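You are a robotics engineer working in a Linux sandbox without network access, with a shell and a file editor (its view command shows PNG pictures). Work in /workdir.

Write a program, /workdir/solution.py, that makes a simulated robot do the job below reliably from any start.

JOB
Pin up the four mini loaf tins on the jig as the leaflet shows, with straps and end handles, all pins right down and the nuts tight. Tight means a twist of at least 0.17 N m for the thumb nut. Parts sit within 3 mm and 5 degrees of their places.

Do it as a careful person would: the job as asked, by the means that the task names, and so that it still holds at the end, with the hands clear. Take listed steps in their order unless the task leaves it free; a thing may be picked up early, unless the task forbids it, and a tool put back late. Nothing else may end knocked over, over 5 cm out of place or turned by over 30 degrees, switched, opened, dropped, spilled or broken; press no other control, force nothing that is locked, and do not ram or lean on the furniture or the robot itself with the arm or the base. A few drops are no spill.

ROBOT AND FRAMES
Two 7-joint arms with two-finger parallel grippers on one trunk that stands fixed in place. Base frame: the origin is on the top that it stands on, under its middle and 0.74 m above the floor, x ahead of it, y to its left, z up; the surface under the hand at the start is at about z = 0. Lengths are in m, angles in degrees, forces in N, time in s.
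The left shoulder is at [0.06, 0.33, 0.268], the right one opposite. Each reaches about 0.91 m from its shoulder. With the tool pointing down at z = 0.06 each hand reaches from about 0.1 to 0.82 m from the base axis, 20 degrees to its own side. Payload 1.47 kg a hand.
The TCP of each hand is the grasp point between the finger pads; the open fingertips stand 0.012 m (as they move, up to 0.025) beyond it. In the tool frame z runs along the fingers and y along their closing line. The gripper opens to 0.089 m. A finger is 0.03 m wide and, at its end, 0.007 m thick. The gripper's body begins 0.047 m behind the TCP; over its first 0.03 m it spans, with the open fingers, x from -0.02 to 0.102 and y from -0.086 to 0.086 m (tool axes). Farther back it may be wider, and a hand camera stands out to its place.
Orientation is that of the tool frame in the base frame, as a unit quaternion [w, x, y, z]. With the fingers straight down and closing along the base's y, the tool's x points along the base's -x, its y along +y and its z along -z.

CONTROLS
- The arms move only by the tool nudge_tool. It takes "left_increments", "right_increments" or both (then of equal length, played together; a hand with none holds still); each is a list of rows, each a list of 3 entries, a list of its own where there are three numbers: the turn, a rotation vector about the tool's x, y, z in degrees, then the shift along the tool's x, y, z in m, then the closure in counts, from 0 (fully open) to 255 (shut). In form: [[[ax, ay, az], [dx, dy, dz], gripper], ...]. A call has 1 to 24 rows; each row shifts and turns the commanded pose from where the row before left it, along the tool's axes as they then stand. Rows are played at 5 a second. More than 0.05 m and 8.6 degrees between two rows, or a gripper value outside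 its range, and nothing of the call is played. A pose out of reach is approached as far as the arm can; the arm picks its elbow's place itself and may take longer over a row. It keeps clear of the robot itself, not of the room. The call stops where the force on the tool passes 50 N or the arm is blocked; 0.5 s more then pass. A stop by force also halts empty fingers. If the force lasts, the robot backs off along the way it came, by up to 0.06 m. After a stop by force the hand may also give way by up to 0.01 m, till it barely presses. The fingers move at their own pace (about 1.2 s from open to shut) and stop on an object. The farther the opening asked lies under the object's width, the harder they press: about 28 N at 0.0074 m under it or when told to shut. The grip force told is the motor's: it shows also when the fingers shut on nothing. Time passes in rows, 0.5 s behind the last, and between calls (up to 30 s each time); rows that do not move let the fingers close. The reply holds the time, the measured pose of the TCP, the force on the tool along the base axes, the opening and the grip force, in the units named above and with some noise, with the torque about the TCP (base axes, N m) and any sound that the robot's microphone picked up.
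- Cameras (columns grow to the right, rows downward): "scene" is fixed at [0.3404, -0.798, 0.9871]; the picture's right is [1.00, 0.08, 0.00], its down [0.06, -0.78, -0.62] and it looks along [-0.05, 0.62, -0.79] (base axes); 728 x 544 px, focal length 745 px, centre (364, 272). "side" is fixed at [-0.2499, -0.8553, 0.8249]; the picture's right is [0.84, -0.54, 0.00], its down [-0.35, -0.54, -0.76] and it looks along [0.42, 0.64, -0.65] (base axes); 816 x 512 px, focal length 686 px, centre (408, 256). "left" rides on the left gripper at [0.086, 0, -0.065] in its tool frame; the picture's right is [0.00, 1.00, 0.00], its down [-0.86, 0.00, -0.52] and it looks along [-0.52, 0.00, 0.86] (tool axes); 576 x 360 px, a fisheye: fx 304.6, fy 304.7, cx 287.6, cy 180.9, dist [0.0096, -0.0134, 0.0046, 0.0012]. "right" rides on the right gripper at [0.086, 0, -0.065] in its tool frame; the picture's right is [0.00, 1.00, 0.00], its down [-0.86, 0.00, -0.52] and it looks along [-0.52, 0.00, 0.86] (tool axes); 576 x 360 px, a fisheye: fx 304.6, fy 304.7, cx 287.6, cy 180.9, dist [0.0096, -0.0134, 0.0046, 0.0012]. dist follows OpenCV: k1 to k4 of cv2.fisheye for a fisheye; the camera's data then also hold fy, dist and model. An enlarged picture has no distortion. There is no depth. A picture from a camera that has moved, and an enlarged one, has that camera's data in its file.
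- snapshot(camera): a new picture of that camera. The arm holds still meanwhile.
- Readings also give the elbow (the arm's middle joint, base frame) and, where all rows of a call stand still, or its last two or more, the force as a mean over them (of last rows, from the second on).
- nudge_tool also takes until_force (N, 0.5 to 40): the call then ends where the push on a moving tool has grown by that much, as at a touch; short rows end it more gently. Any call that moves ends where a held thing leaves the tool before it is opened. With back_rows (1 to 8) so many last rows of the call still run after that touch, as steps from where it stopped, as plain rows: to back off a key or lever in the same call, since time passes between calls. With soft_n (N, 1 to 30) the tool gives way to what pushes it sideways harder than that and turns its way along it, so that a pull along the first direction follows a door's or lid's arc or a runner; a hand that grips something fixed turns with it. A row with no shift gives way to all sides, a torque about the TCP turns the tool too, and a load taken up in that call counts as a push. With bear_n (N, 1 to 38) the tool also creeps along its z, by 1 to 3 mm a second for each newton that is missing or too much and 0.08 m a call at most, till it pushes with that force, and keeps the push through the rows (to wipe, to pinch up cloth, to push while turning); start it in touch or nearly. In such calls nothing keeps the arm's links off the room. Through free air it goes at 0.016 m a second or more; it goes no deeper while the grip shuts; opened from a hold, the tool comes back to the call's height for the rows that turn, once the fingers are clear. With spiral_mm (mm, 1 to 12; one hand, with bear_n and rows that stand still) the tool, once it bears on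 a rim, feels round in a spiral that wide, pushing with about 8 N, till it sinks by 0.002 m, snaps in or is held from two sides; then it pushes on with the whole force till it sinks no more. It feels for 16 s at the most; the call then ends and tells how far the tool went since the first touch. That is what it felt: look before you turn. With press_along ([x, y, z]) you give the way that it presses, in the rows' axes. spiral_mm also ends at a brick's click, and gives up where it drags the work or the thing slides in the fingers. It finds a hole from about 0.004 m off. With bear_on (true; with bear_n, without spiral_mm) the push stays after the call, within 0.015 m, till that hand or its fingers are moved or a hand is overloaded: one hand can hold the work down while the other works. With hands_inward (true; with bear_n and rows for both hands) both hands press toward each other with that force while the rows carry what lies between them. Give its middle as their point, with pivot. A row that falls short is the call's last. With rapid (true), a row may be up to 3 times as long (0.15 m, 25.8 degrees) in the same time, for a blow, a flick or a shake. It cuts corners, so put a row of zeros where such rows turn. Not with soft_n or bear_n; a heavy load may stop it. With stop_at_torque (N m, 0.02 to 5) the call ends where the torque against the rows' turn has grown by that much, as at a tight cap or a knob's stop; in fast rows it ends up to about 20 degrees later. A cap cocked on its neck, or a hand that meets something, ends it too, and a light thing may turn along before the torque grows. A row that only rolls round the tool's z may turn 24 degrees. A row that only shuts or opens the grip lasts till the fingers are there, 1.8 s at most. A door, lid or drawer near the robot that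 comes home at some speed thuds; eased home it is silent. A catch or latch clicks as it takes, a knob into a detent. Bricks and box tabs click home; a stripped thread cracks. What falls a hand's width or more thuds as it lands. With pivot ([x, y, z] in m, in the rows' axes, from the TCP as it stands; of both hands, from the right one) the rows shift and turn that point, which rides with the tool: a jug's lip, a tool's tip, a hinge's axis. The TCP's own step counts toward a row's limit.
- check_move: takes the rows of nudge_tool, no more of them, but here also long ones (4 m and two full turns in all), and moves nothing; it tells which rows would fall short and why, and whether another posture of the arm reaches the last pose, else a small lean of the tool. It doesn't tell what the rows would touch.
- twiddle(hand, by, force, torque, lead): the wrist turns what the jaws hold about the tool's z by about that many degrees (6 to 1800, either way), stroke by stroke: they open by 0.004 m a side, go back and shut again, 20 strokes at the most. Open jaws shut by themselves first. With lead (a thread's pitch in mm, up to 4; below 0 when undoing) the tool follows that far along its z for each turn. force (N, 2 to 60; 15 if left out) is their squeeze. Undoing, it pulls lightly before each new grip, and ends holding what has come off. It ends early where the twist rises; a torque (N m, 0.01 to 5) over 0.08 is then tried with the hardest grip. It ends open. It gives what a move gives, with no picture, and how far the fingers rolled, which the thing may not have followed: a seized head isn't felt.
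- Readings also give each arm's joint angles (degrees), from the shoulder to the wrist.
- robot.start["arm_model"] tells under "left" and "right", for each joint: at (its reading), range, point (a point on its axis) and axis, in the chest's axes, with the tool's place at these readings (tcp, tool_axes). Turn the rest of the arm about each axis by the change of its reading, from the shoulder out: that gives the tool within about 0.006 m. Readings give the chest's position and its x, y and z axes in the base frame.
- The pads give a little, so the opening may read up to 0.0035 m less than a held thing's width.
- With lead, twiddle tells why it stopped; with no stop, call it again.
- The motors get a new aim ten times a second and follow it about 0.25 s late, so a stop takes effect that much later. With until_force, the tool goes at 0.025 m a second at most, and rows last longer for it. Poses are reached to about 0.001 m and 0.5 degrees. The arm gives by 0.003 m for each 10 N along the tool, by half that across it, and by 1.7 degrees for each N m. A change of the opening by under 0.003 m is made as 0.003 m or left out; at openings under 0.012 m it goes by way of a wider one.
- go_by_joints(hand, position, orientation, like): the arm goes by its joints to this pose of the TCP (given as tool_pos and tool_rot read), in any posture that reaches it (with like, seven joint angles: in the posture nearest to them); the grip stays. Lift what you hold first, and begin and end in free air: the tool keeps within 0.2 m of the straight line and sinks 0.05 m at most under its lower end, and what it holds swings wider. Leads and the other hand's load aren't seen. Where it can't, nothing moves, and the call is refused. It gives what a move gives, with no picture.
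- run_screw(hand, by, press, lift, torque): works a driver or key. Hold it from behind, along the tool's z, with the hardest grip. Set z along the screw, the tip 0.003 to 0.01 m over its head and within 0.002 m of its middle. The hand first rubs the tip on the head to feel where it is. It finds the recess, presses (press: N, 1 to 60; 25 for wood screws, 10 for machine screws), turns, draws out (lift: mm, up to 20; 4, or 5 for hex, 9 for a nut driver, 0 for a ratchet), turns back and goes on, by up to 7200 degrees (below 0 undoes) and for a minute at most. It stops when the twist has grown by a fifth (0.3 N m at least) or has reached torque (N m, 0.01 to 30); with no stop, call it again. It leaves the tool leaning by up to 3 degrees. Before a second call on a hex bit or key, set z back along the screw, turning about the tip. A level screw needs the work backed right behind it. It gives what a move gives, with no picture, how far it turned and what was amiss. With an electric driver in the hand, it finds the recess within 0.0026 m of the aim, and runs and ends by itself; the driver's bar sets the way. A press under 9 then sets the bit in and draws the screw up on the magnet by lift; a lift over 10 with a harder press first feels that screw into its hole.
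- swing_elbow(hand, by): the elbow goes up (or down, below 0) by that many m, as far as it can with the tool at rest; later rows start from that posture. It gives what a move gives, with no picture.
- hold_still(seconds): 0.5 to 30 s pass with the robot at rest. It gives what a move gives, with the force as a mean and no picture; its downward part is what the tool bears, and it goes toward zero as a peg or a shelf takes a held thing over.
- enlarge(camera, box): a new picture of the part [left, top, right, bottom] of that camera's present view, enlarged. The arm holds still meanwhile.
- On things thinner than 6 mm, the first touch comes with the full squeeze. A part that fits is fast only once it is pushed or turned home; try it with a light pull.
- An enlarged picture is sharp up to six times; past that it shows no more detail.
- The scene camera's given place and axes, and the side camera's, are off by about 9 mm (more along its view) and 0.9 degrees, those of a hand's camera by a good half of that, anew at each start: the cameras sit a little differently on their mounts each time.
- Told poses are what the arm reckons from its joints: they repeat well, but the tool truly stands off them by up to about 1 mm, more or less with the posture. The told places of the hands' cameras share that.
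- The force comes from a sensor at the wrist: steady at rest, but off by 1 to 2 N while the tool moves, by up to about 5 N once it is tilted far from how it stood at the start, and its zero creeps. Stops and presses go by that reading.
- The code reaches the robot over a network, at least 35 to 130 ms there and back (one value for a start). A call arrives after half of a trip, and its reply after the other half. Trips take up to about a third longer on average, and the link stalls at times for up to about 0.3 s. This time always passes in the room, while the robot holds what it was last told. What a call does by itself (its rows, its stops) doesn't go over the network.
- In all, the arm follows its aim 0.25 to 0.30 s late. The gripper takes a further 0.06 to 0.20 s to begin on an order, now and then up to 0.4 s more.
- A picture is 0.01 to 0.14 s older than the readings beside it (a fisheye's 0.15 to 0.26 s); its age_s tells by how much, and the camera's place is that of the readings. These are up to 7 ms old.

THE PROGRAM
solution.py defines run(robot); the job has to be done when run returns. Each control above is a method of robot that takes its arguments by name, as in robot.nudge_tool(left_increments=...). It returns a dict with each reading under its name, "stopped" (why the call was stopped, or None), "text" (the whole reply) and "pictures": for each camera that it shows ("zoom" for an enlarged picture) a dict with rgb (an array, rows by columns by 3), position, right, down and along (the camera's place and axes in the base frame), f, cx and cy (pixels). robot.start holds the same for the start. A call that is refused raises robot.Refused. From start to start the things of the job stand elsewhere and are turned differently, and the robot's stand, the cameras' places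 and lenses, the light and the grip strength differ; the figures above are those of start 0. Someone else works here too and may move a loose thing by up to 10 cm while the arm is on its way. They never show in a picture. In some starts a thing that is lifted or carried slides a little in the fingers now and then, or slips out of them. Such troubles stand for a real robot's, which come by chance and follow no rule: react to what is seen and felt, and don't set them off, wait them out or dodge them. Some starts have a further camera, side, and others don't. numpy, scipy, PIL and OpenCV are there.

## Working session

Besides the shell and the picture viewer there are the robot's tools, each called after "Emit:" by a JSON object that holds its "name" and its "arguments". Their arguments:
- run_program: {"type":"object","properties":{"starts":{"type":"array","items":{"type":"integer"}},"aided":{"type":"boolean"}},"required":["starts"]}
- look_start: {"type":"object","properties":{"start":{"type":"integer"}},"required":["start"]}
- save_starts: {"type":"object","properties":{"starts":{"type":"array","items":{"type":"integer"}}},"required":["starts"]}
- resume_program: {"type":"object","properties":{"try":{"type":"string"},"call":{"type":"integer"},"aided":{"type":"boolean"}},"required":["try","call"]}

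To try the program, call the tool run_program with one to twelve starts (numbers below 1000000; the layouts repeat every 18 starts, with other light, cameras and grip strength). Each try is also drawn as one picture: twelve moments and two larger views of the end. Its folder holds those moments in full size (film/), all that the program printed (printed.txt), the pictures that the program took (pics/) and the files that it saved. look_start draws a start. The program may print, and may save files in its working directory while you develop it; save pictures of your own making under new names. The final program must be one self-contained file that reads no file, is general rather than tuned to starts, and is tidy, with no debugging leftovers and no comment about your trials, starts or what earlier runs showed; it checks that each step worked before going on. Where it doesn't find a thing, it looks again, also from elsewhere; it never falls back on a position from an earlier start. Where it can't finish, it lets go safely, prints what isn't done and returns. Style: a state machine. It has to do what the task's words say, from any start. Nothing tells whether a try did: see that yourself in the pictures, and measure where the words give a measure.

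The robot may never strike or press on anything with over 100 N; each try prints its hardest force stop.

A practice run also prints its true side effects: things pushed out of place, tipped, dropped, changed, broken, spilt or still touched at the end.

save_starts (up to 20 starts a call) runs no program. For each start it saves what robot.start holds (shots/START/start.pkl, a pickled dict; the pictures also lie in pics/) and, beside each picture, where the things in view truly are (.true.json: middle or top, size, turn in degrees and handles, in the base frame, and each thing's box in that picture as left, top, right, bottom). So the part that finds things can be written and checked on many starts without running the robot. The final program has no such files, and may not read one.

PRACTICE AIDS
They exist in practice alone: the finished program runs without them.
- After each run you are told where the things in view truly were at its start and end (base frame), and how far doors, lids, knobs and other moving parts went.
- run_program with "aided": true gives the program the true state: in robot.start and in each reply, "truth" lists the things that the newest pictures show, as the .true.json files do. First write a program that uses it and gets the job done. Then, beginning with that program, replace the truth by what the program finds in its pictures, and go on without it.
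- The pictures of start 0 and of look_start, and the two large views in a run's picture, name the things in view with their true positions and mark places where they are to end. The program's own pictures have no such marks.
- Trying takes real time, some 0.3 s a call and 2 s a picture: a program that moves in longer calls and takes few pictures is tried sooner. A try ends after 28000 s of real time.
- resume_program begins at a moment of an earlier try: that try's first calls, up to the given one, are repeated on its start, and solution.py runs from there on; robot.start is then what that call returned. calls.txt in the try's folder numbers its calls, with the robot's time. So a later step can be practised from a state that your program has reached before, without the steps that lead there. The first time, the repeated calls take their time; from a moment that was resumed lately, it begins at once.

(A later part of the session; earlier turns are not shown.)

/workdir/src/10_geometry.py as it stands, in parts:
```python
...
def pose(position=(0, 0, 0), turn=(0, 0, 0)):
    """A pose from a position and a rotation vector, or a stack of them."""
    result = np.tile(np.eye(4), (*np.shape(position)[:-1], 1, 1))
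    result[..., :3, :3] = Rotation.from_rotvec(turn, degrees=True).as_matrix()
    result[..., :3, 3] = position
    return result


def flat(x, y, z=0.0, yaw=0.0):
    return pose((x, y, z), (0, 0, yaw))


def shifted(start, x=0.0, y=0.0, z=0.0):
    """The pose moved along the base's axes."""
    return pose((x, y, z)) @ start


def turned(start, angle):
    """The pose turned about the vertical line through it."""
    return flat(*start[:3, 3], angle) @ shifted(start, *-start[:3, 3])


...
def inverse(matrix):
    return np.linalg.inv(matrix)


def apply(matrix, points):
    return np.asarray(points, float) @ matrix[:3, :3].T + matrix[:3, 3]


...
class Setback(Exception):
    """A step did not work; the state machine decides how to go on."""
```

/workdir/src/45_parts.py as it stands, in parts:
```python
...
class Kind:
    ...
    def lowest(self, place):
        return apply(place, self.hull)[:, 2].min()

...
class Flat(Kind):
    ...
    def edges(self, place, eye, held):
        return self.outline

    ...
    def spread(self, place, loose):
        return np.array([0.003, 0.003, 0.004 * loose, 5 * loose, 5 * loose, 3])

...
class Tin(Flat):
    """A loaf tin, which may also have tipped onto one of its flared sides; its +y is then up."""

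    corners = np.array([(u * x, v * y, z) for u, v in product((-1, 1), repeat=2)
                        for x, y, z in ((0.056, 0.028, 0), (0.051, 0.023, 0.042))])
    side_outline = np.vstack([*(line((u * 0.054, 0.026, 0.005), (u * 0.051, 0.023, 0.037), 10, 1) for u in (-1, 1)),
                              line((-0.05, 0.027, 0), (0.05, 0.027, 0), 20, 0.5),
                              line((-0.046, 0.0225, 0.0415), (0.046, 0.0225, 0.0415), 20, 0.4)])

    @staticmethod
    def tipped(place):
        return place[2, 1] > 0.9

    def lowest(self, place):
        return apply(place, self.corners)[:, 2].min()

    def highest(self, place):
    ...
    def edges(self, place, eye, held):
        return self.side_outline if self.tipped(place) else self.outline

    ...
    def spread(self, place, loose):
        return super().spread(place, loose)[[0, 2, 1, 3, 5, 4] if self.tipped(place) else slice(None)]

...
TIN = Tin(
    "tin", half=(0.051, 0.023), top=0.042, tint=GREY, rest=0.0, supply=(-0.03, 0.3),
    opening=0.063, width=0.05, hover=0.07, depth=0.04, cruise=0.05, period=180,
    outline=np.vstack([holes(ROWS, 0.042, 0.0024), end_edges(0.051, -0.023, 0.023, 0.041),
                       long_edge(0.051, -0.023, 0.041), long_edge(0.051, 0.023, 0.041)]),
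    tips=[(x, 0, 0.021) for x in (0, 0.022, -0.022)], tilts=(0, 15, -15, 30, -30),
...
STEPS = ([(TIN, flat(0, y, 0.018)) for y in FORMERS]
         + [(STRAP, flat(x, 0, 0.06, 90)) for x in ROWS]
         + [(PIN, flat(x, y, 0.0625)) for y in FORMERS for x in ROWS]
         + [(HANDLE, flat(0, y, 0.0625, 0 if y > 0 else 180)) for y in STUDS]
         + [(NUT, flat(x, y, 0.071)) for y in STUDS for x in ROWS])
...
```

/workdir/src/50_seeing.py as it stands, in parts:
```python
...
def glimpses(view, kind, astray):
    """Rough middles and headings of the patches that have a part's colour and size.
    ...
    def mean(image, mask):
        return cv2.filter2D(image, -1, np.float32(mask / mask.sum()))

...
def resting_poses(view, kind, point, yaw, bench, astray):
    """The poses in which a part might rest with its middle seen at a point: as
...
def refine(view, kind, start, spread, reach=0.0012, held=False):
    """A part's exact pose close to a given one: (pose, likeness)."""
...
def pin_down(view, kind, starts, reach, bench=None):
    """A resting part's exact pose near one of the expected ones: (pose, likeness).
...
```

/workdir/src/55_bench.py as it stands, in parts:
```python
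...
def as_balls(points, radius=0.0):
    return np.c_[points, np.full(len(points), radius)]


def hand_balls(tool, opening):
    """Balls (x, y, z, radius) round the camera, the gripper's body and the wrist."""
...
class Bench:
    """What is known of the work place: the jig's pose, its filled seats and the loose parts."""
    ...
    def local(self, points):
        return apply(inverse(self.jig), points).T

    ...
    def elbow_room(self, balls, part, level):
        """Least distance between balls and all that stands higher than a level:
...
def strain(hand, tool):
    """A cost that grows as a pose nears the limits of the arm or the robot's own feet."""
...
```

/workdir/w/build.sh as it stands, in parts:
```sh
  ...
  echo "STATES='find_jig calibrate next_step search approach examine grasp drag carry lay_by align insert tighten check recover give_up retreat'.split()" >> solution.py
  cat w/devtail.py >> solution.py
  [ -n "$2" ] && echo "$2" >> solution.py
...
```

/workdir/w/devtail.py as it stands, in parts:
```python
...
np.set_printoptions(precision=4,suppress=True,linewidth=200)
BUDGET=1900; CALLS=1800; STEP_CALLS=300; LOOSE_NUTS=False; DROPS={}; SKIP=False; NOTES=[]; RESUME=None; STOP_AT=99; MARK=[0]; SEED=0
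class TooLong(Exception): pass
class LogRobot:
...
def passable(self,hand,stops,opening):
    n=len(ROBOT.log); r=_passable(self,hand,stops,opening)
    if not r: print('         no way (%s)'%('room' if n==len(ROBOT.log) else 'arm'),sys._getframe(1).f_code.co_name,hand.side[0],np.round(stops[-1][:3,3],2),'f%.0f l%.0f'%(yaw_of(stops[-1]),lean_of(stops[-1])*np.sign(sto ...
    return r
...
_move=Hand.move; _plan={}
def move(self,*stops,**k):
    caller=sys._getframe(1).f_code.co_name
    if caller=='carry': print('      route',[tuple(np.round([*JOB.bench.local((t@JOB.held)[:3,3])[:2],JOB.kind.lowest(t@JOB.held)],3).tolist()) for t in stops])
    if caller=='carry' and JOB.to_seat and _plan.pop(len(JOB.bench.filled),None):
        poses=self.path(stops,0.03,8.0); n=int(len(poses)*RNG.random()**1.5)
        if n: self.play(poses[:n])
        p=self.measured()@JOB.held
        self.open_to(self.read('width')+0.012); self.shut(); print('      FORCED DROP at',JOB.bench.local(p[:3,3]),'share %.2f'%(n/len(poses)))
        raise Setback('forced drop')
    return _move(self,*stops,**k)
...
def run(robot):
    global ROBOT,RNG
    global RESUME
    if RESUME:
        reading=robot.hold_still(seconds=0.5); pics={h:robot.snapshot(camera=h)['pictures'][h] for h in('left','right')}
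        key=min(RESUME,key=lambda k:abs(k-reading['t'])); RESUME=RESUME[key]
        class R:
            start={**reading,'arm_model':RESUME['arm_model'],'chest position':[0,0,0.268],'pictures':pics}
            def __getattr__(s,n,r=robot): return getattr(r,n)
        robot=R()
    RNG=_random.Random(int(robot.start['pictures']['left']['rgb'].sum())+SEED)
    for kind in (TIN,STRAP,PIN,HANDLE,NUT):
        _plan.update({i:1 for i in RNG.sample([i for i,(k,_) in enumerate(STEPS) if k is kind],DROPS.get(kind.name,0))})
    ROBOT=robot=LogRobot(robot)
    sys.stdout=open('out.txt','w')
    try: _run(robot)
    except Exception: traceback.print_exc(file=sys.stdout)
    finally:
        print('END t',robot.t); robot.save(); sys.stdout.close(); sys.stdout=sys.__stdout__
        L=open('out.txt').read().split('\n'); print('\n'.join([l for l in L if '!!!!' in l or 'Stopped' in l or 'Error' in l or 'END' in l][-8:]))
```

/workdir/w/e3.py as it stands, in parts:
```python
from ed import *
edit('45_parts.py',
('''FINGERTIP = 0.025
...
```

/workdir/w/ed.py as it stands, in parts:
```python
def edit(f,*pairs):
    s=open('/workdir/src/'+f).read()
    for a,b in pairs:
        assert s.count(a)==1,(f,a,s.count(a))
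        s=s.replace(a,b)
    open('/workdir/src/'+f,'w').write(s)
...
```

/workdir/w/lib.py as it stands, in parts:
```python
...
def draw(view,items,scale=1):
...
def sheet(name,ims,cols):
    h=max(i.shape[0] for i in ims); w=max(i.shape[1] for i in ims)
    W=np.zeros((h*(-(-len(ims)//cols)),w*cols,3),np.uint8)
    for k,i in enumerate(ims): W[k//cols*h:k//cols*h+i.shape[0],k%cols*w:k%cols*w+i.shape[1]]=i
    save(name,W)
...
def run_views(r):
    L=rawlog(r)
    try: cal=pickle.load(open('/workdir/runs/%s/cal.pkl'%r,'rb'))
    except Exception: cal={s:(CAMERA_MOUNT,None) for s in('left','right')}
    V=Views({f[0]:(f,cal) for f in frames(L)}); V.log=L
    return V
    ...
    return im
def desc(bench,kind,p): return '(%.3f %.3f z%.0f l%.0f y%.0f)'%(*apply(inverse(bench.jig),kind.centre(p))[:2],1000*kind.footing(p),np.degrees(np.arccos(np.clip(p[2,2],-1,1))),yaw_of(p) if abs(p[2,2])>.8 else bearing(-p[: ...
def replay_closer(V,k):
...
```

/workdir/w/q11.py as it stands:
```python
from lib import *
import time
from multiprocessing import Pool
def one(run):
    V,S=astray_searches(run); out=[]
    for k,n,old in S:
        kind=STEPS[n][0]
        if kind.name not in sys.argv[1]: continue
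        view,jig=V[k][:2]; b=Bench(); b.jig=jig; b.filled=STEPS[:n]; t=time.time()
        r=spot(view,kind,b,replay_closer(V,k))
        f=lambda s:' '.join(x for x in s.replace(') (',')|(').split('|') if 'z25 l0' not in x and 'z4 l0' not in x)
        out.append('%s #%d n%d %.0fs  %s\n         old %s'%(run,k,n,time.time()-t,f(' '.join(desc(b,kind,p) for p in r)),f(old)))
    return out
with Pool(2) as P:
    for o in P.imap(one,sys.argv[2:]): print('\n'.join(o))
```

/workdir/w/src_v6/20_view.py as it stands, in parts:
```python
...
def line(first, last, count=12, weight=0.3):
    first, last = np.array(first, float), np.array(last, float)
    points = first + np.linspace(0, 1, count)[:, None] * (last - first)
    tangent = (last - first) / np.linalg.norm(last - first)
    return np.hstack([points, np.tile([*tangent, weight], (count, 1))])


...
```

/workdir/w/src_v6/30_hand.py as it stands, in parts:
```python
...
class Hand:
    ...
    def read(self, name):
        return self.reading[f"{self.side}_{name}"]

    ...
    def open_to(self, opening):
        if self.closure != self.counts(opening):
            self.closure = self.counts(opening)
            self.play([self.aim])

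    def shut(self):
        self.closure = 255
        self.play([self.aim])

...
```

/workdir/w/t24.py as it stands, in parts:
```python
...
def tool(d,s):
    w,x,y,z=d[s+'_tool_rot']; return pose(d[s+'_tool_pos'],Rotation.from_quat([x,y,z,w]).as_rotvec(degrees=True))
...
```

View /workdir/w/a.png

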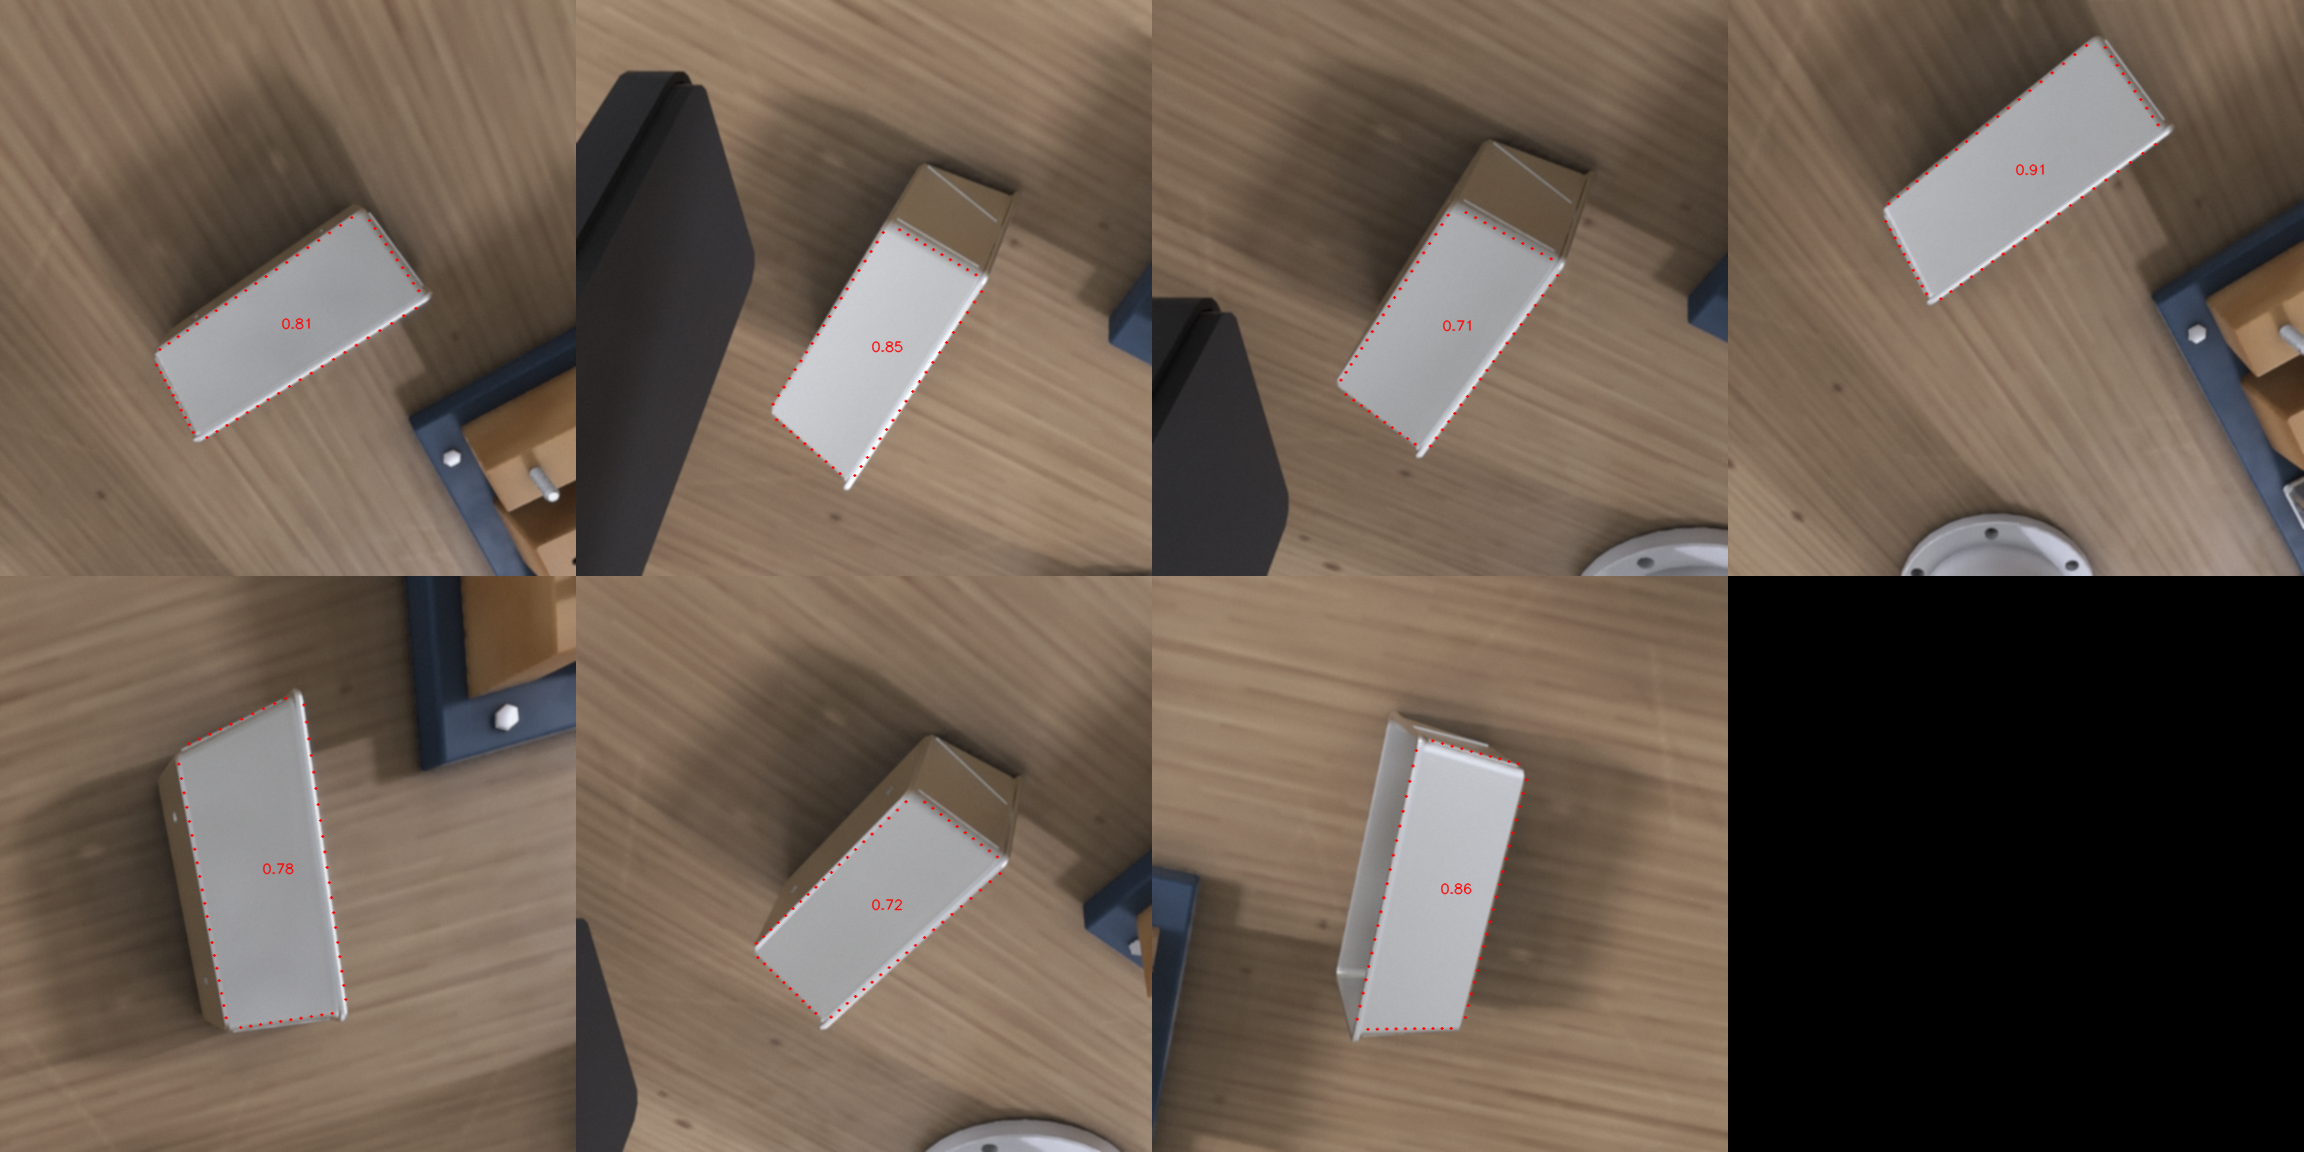

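```bash
cd /workdir/w && cat > r4.py <<'E'
from lib import *
V=run_views('025_start150')
P=[]
for k in (175,191,203,223,231,237,370,434):
    view,jig=V[k][:2]; P.append(view)
p0=pose((0.205,0.535,0.0253))@flat(0,0,0,181)@pose(turn=(96.8,0,0))@pose((0,0,-0.021))
def outl(a,b,r,c):
    return np.vstack([*(line((u * a, 0.026, 0.005), (u * b, 0.023, 0.037), 10, 1) for u in (-1, 1)),
                              line((-0.05, 0.027, r), (0.05, 0.027, r), 20, 0.5),
                              line((-0.046, 0.0225, c), (0.046, 0.0225, c), 20, 0.4)])
for a,b,r,c in [(0.054,0.051,0,0.0415),(0.054,0.051,0,0.042),(0.054,0.051,-0.0005,0.042),(0.054,0.051,-0.001,0.042),(0.0545,0.051,-0.0005,0.042),(0.0545,0.0515,-0.0005,0.042),(0.054,0.0515,-0.0005,0.042),(0.055,0.0515,-0.0005,0.042),(0.0535,0.051,-0.0005,0.042),(0.0535,0.0505,-0.0005,0.042),(0.055,0.052,-0.0005,0.042)]:
    Tin.side_outline=outl(a,b,r,c)
    s=[refine(v,TIN,p0,TIN.spread(p0,0),0.002)[1] for v in P]
    print(a,b,r,c,np.round(s,2),round(np.mean(s),3))
E
python3 r4.py; ls ../runs | tr '\n' ' '
```

```text
0.054 0.051 0 0.0415 [0.74 0.9  0.86 0.89 0.43 0.52 0.94 0.9 ] 0.773
0.054 0.051 0 0.042 [0.74 0.93 0.92 0.89 0.67 0.8  0.76 0.93] 0.83
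0.054 0.051 -0.0005 0.042 [0.76 0.94 0.94 0.83 0.76 0.91 0.11 0.93] 0.775
0.054 0.051 -0.001 0.042 [0.78 0.93 0.94 0.89 0.7  0.94 0.07 0.93] 0.772
0.0545 0.051 -0.0005 0.042 [0.78 0.94 0.94 0.91 0.69 0.92 0.11 0.94] 0.778
0.0545 0.0515 -0.0005 0.042 [0.92 0.95 0.93 0.93 0.93 0.92 0.11 0.95] 0.829
0.054 0.0515 -0.0005 0.042 [0.85 0.92 0.94 0.91 0.75 0.92 0.11 0.93] 0.79
0.055 0.0515 -0.0005 0.042 [0.94 0.95 0.95 0.96 0.94 0.91 0.12 0.95] 0.841
0.0535 0.051 -0.0005 0.042 [0.8  0.93 0.93 0.74 0.74 0.91 0.11 0.93] 0.762
0.0535 0.0505 -0.0005 0.042 [0.92 0.93 0.93 0.82 0.9  0.9  0.12 0.93] 0.806
0.055 0.052 -0.0005 0.042 [0.95 0.95 0.94 0.93 0.9  0.9  0.13 0.95] 0.832
002_start0 003_start0 004_start1 005_start0 006_start0 006_start1 006_start11 006_start14 007_start4 008_start4 009_start4 010_start0 010_start1 010_start11 010_start14 010_start16 010_start2 010_start4 010_start5 011_start0 011_start1 011_start11 011_start14 011_start2 011_start5 012_start0 012_start1 012_start11 012_start2 012_start5 013_start0 013_start14 013_start16 013_start17 013_start3 013_start4 013_start5 013_start9 014_start10 014_start11 014_start18 014_start2 014_start35 014_start6 014_start7 014_start8 015_start1 015_start11 015_start12 015_start13 015_start15 015_start2 015_start6 015_start7 016_start1 016_start12 016_start13 016_start2 017_start1 018_start1 018_start12 019_start1 019_start11 020_start1 020_start11 021_start1 021_start20 021_start21 021_start22 022_start23 022_start25 023_start108 023_start111 023_start113 023_start125 024_start108 024_start113 024_start126 024_start127 024_start128 024_start130 024_start133 024_start137 025_start145 025_start149 025_start150 025_start152 025_start153 025_start154 025_start156 025_start157 025_start158 025_start159 025_start160 025_start161 
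```

```bash
cd /workdir/w && python3 - <<'E'
from ed import *
edit('45_parts.py',
("""    side_outline = np.vstack([*(line((u * 0.054, 0.026, 0.005), (u * 0.051, 0.023, 0.037), 10, 1) for u in (-1, 1)),
                              line((-0.05, 0.027, 0), (0.05, 0.027, 0), 20, 0.5),
                              line((-0.046, 0.0225, 0.0415), (0.046, 0.0225, 0.0415), 20, 0.4)])
""","""    side_outline = np.vstack([*(line((u * 0.055, 0.026, 0.005), (u * 0.0515, 0.023, 0.037), 10, 1) for u in (-1, 1)),
                              line((-0.05, 0.027, -0.0003), (0.05, 0.027, -0.0003), 20, 0.5),
                              line((-0.046, 0.0225, 0.042), (0.046, 0.0225, 0.042), 20, 0.4)])
"""))
E
sed -i "s/yaw_of(p) if abs(p\[2,2\])>.8 else bearing(-p\[:3,2\]))/yaw_of(p) if abs(p[2,2])>.8 else bearing(-p[:3,2]))/" lib.py; nproc; time timeout 560 python3 q11.py tin 025_start150 024_start127 023_start108 025_start152 025_start161 025_start159 2>&1 | cut -c1-260
```

```text
2
025_start150 #38 n0 23s  (0.138 0.319 z-0 l0 y28) (-0.135 0.244 z0 l0 y1) (-0.004 0.403 z4 l2 y37)
         old (0.138 0.319 z-0 l0 y28) (-0.135 0.244 z0 l0 y1) (-0.005 0.404 z4 l2 y39)
025_start150 #72 n0 12s  (-0.135 0.244 z0 l0 y1) (0.148 0.328 z-0 l0 y32) (-0.004 0.402 z-0 l97 y127)
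         old (-0.135 0.244 z0 l0 y1) (0.148 0.328 z-0 l0 y32)
025_start150 #139 n2 3s  (-0.202 0.367 z-0 l0 y2) (-0.111 0.294 z0 l97 y-76)
         old (-0.202 0.367 z-0 l0 y2)
025_start150 #174 n3 2s  (-0.095 0.289 z-0 l97 y-89)
         old 
025_start150 #190 n3 2s  (-0.093 0.287 z-0 l97 y-89)
         old 
025_start150 #202 n3 2s  (-0.093 0.287 z0 l97 y-89)
         old 
025_start150 #222 n3 2s  (-0.095 0.289 z-0 l97 y-88)
         old 
025_start150 #230 n3 2s  (-0.093 0.288 z-0 l97 y-88)
         old 
025_start150 #236 n3 2s  (-0.092 0.286 z-0 l97 y-89)
         old 
025_start150 #252 n3 14s  
         old 
025_start150 #266 n3 2s  (-0.087 0.291 z5 l98 y-87)
         old 
025_start150 #277 n3 20s  
         old 
025_start150 #295 n3 9s  
         old 
025_start150 #304 n3 15s  
         old 
025_start150 #319 n3 24s  
         old 
025_start150 #346 n3 21s  
         old 
025_start150 #369 n3 2s  (-0.095 0.290 z-4 l100 y-89)
         old (0.129 -0.012 z8 l39 y-179)
025_start150 #397 n3 24s  
         old 
025_start150 #416 n3 2s  (-0.093 0.290 z0 l90 y-88)
         old 
025_start150 #433 n3 2s  (-0.092 0.287 z-0 l97 y-89)
         old 
025_start150 #445 n3 20s  
         old 
025_start150 #463 n3 12s  
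         old 
025_start150 #475 n3 23s  
         old 
025_start150 #500 n3 15s  
         old 
025_start150 #516 n3 2s  (-0.095 0.290 z-0 l97 y-88)
         old 
025_start150 #525 n3 2s  (-0.092 0.287 z-0 l97 y-89)
         old 
025_start150 #544 n3 9s  
         old 
025_start150 #555 n3 2s  (-0.087 0.289 z3 l100 y-89)
         old 
025_start150 #566 n3 20s  
         old 
025_start150 #587 n3 2s  (-0.093 0.288 z-0 l97 y-88)
         old 
025_start150 #593 n3 13s  
         old 
025_start150 #605 n3 2s  (-0.095 0.290 z-4 l100 y-89)
         old (0.152 -0.079 z-4 l37 y-180)
025_start150 #628 n3 20s  
         old 
025_start150 #646 n3 26s  
         old 
025_start150 #667 n3 3s  (-0.093 0.289 z0 l97 y-88)
         old 
025_start150 #683 n3 23s  
         old 
025_start150 #702 n3 24s  
         old 
025_start150 #727 n3 15s  
         old 
025_start150 #741 n3 16s  
         old 
025_start150 #758 n3 9s  
         old 
024_start127 #66 n0 23s  (0.159 0.352 z-0 l0 y7) (0.080 0.253 z0 l0 y6) (-0.206 0.186 z0 l0 y8) (-0.044 0.402 z-0 l10 y-243)
         old (0.159 0.352 z-0 l0 y7) (0.080 0.253 z0 l0 y6) (-0.206 0.186 z0 l0 y8) (-0.049 0.403 z-0 l0 y-239) (0.090 0.129 z-3 l62 y0)
024_start127 #102 n0 19s  (0.159 0.352 z-0 l0 y7) (0.150 0.261 z-0 l0 y-0)
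         old (0.159 0.353 z-1 l0 y8) (0.150 0.261 z-0 l0 y-0) (0.090 -0.023 z14 l67 y-0)
024_start127 #162 n2 3s  (-0.207 0.185 z0 l0 y8) (-0.076 0.342 z-0 l0 y-240)
         old (-0.207 0.185 z0 l0 y8) (-0.076 0.342 z-0 l0 y-240)
024_start127 #234 n3 2s  (-0.164 0.118 z-0 l0 y6)
         old (-0.164 0.118 z-0 l0 y6)
023_start108 #122 n2 12s  (0.040 0.441 z-0 l0 y-240)
         old (0.040 0.441 z-0 l0 y-240)
023_start108 #182 n2 14s  (0.039 0.442 z-0 l0 y-241)
         old (0.039 0.442 z-0 l0 y-241)
023_start108 #213 n2 6s  (0.047 0.432 z-0 l0 y-254)
         old (0.047 0.432 z-0 l0 y-254)
023_start108 #242 n2 15s  (0.087 0.321 z-0 l0 y28)
         old (0.087 0.321 z-0 l0 y28) (0.081 0.121 z6 l73 y-0)
023_start108 #278 n3 17s  
         old (0.079 0.114 z0 l73 y0)
023_start108 #295 n3 7s  
         old 
023_start108 #324 n3 10s  
         old 
023_start108 #339 n3 2s  (-0.245 0.189 z-1 l0 y17)
         old (-0.244 0.189 z-0 l0 y17)
023_start108 #392 n3 2s  (0.000 0.290 z-0 l0 y-0)
         old (0.000 0.290 z-0 l0 y-0)
025_start152 #62 n1 3s  (-0.124 0.366 z-0 l0 y-248) (0.145 0.218 z-0 l0 y-4) (0.099 0.421 z-0 l0 y-243)
         old (-0.124 0.366 z-0 l0 y-248) (0.145 0.218 z-0 l0 y-4) (0.099 0.421 z-0 l0 y-243)
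025_start161 #109 n3 2s  (-0.146 0.176 z-0 l0 y3)
         old (-0.146 0.176 z-0 l0 y3)
025_start159 #102 n3 2s  (0.099 0.445 z-0 l0 y-189)
         old (0.099 0.445 z-0 l0 y-189)
real	7m27.843s
user	9m36.275s
sys	0m5.822s
```

```bash
cd /workdir/w && cat > r5.py <<'E'
from lib import *
import sys
ims=[]
for run,k,n,c in (('025_start150',72,0,(-0.004,0.402)),('025_start150',38,0,(-0.004,0.402)),('024_start127',66,0,(-0.049,0.403))):
    V=run_views(run); view,jig=V[k][:2]; b=Bench(); b.jig=jig; b.filled=STEPS[:n]
    cl=replay_closer(V,k); c=apply(jig,(*c,0.042))
    for point,yaw in glimpses(view,TIN,True):
        if np.linalg.norm((point-c)[:2])<0.04:
            starts=resting_poses(view,TIN,point,yaw,b,True); z=cl(starts[0],0.028)
            p,s=pin_down(z,TIN,starts,0.008,b)
            print(run,k,b.local(point),yaw,desc(b,TIN,p),round(s,2))
            ims.append(draw(z,[(TIN.edges(p,z.eye,False),p,'%.2f'%s,(255,0,0)),(TIN.outline,starts[0],'',(0,255,0))]))
sheet('/workdir/w/a.png',ims,3)
E
python3 r5.py
```

```text
025_start150 72 [0.0013 0.4032 0.054 ] 35.950293027816365 (-0.004 0.402 z-0 l97 y127) 0.69
025_start150 72 [0.0013 0.4032 0.054 ] 35.950293027816365 (-0.004 0.402 z-0 l97 y127) 0.69
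025_start150 38 [-0.0001  0.4023  0.054 ] 35.950293027816365 (-0.004 0.403 z4 l2 y37) 0.83
025_start150 38 [0.0029 0.4023 0.054 ] 35.950293027816365 (-0.009 0.405 z0 l0 y38) 0.81
024_start127 66 [-0.0354  0.3939  0.054 ] 125.82602559735727 (-0.044 0.402 z-0 l10 y-243) 0.7
```

View /workdir/w/a.png

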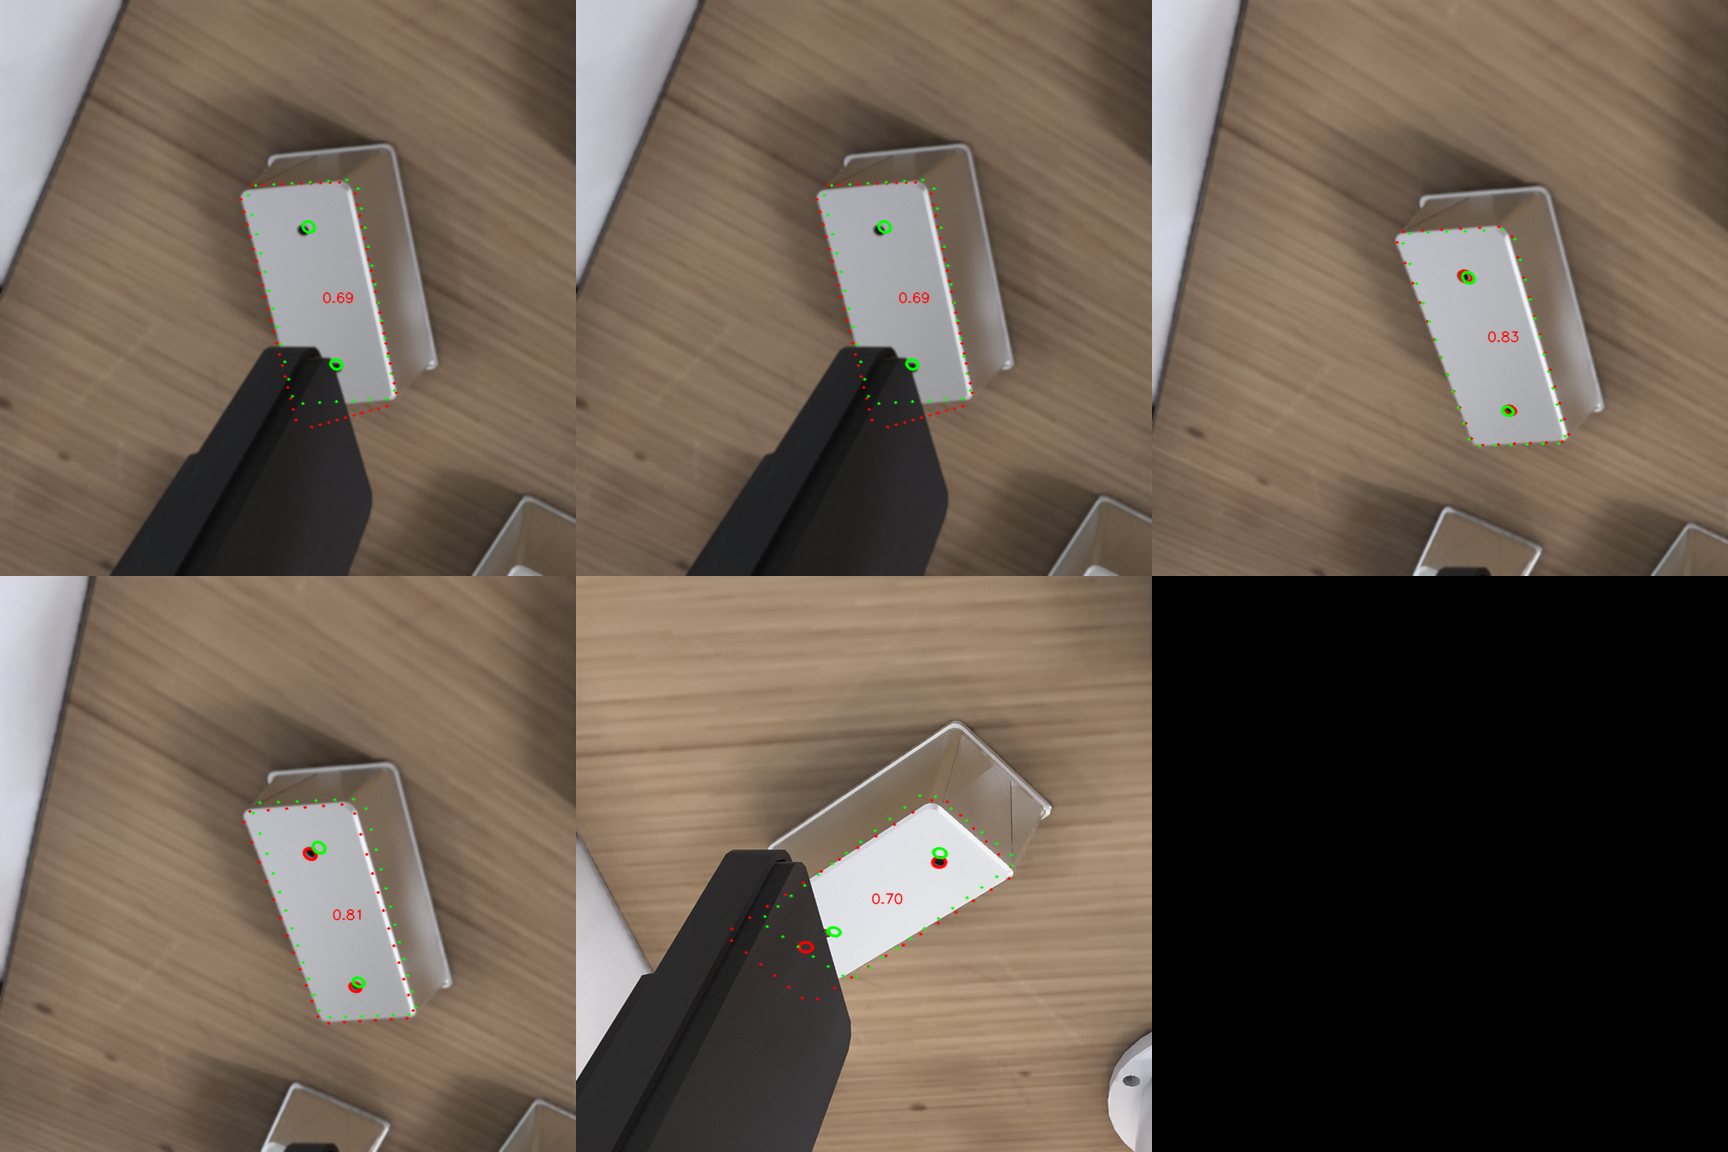

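```bash
cd /workdir/w && python3 - <<'E'
from ed import *
edit('45_parts.py',("(u * 0.0515, 0.023, 0.037), 10, 1)","(u * 0.0515, 0.023, 0.037), 8, 1)"))
s=open('devtail.py').read()
s=s.replace("DROPS={};","DROPS={}; TIPS=0; _tips={};")
s=s.replace("""    if caller=='carry' and JOB.to_seat and _plan.pop""","""    if caller=='carry' and JOB.to_seat and _tips.pop(len(JOB.bench.filled),None):
        part=self.aim@JOB.held; ways=[(s,a) for s in(1,-1) for a in (0,30,-30,60,-60,90,-90)]; RNG.shuffle(ways)
        for s,a in sorted(ways,key=lambda w:abs(w[1])//45):
            p=turned(part,a)@pose((0,0,.021),(s*60,0,0))@pose((0,0,-.021)); p=shifted(p,z=0.02-TIN.lowest(p)); tool=p@inverse(JOB.held)
            way=[shifted(tool,z=0.04),tool,tool@pose((0,0,-0.05))]
            if JOB.bench.elbow_room(np.vstack([hand_balls(tool,0.07),as_balls(apply(p,TIN.corners),0.01)]),part,0)>0.005 and strain(self,tool)<3 and JOB.bench.passable(self,way,0.07):
                _move(self,*way[:2]); self.open_to(0.072); _move(self,way[2]); self.shut(); print('      FORCED TIP at',JOB.bench.local(p[:3,3]))
                JOB.held=inverse(self.aim)@p
                raise Setback('forced tip')
    if caller=='carry' and JOB.to_seat and _plan.pop""")
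s=s.replace("    ROBOT=robot=LogRobot(robot)\n","    _tips.update({i:1 for i in RNG.sample(range(4),TIPS)})\n    ROBOT=robot=LogRobot(robot)\n")
open('devtail.py','w').write(s)
E
cd .. && w/build.sh dev "BUDGET=2400; CALLS=1200; STEP_CALLS=300; STOP_AT=4; TIPS=2"
```

```text
2225 solution.py
```

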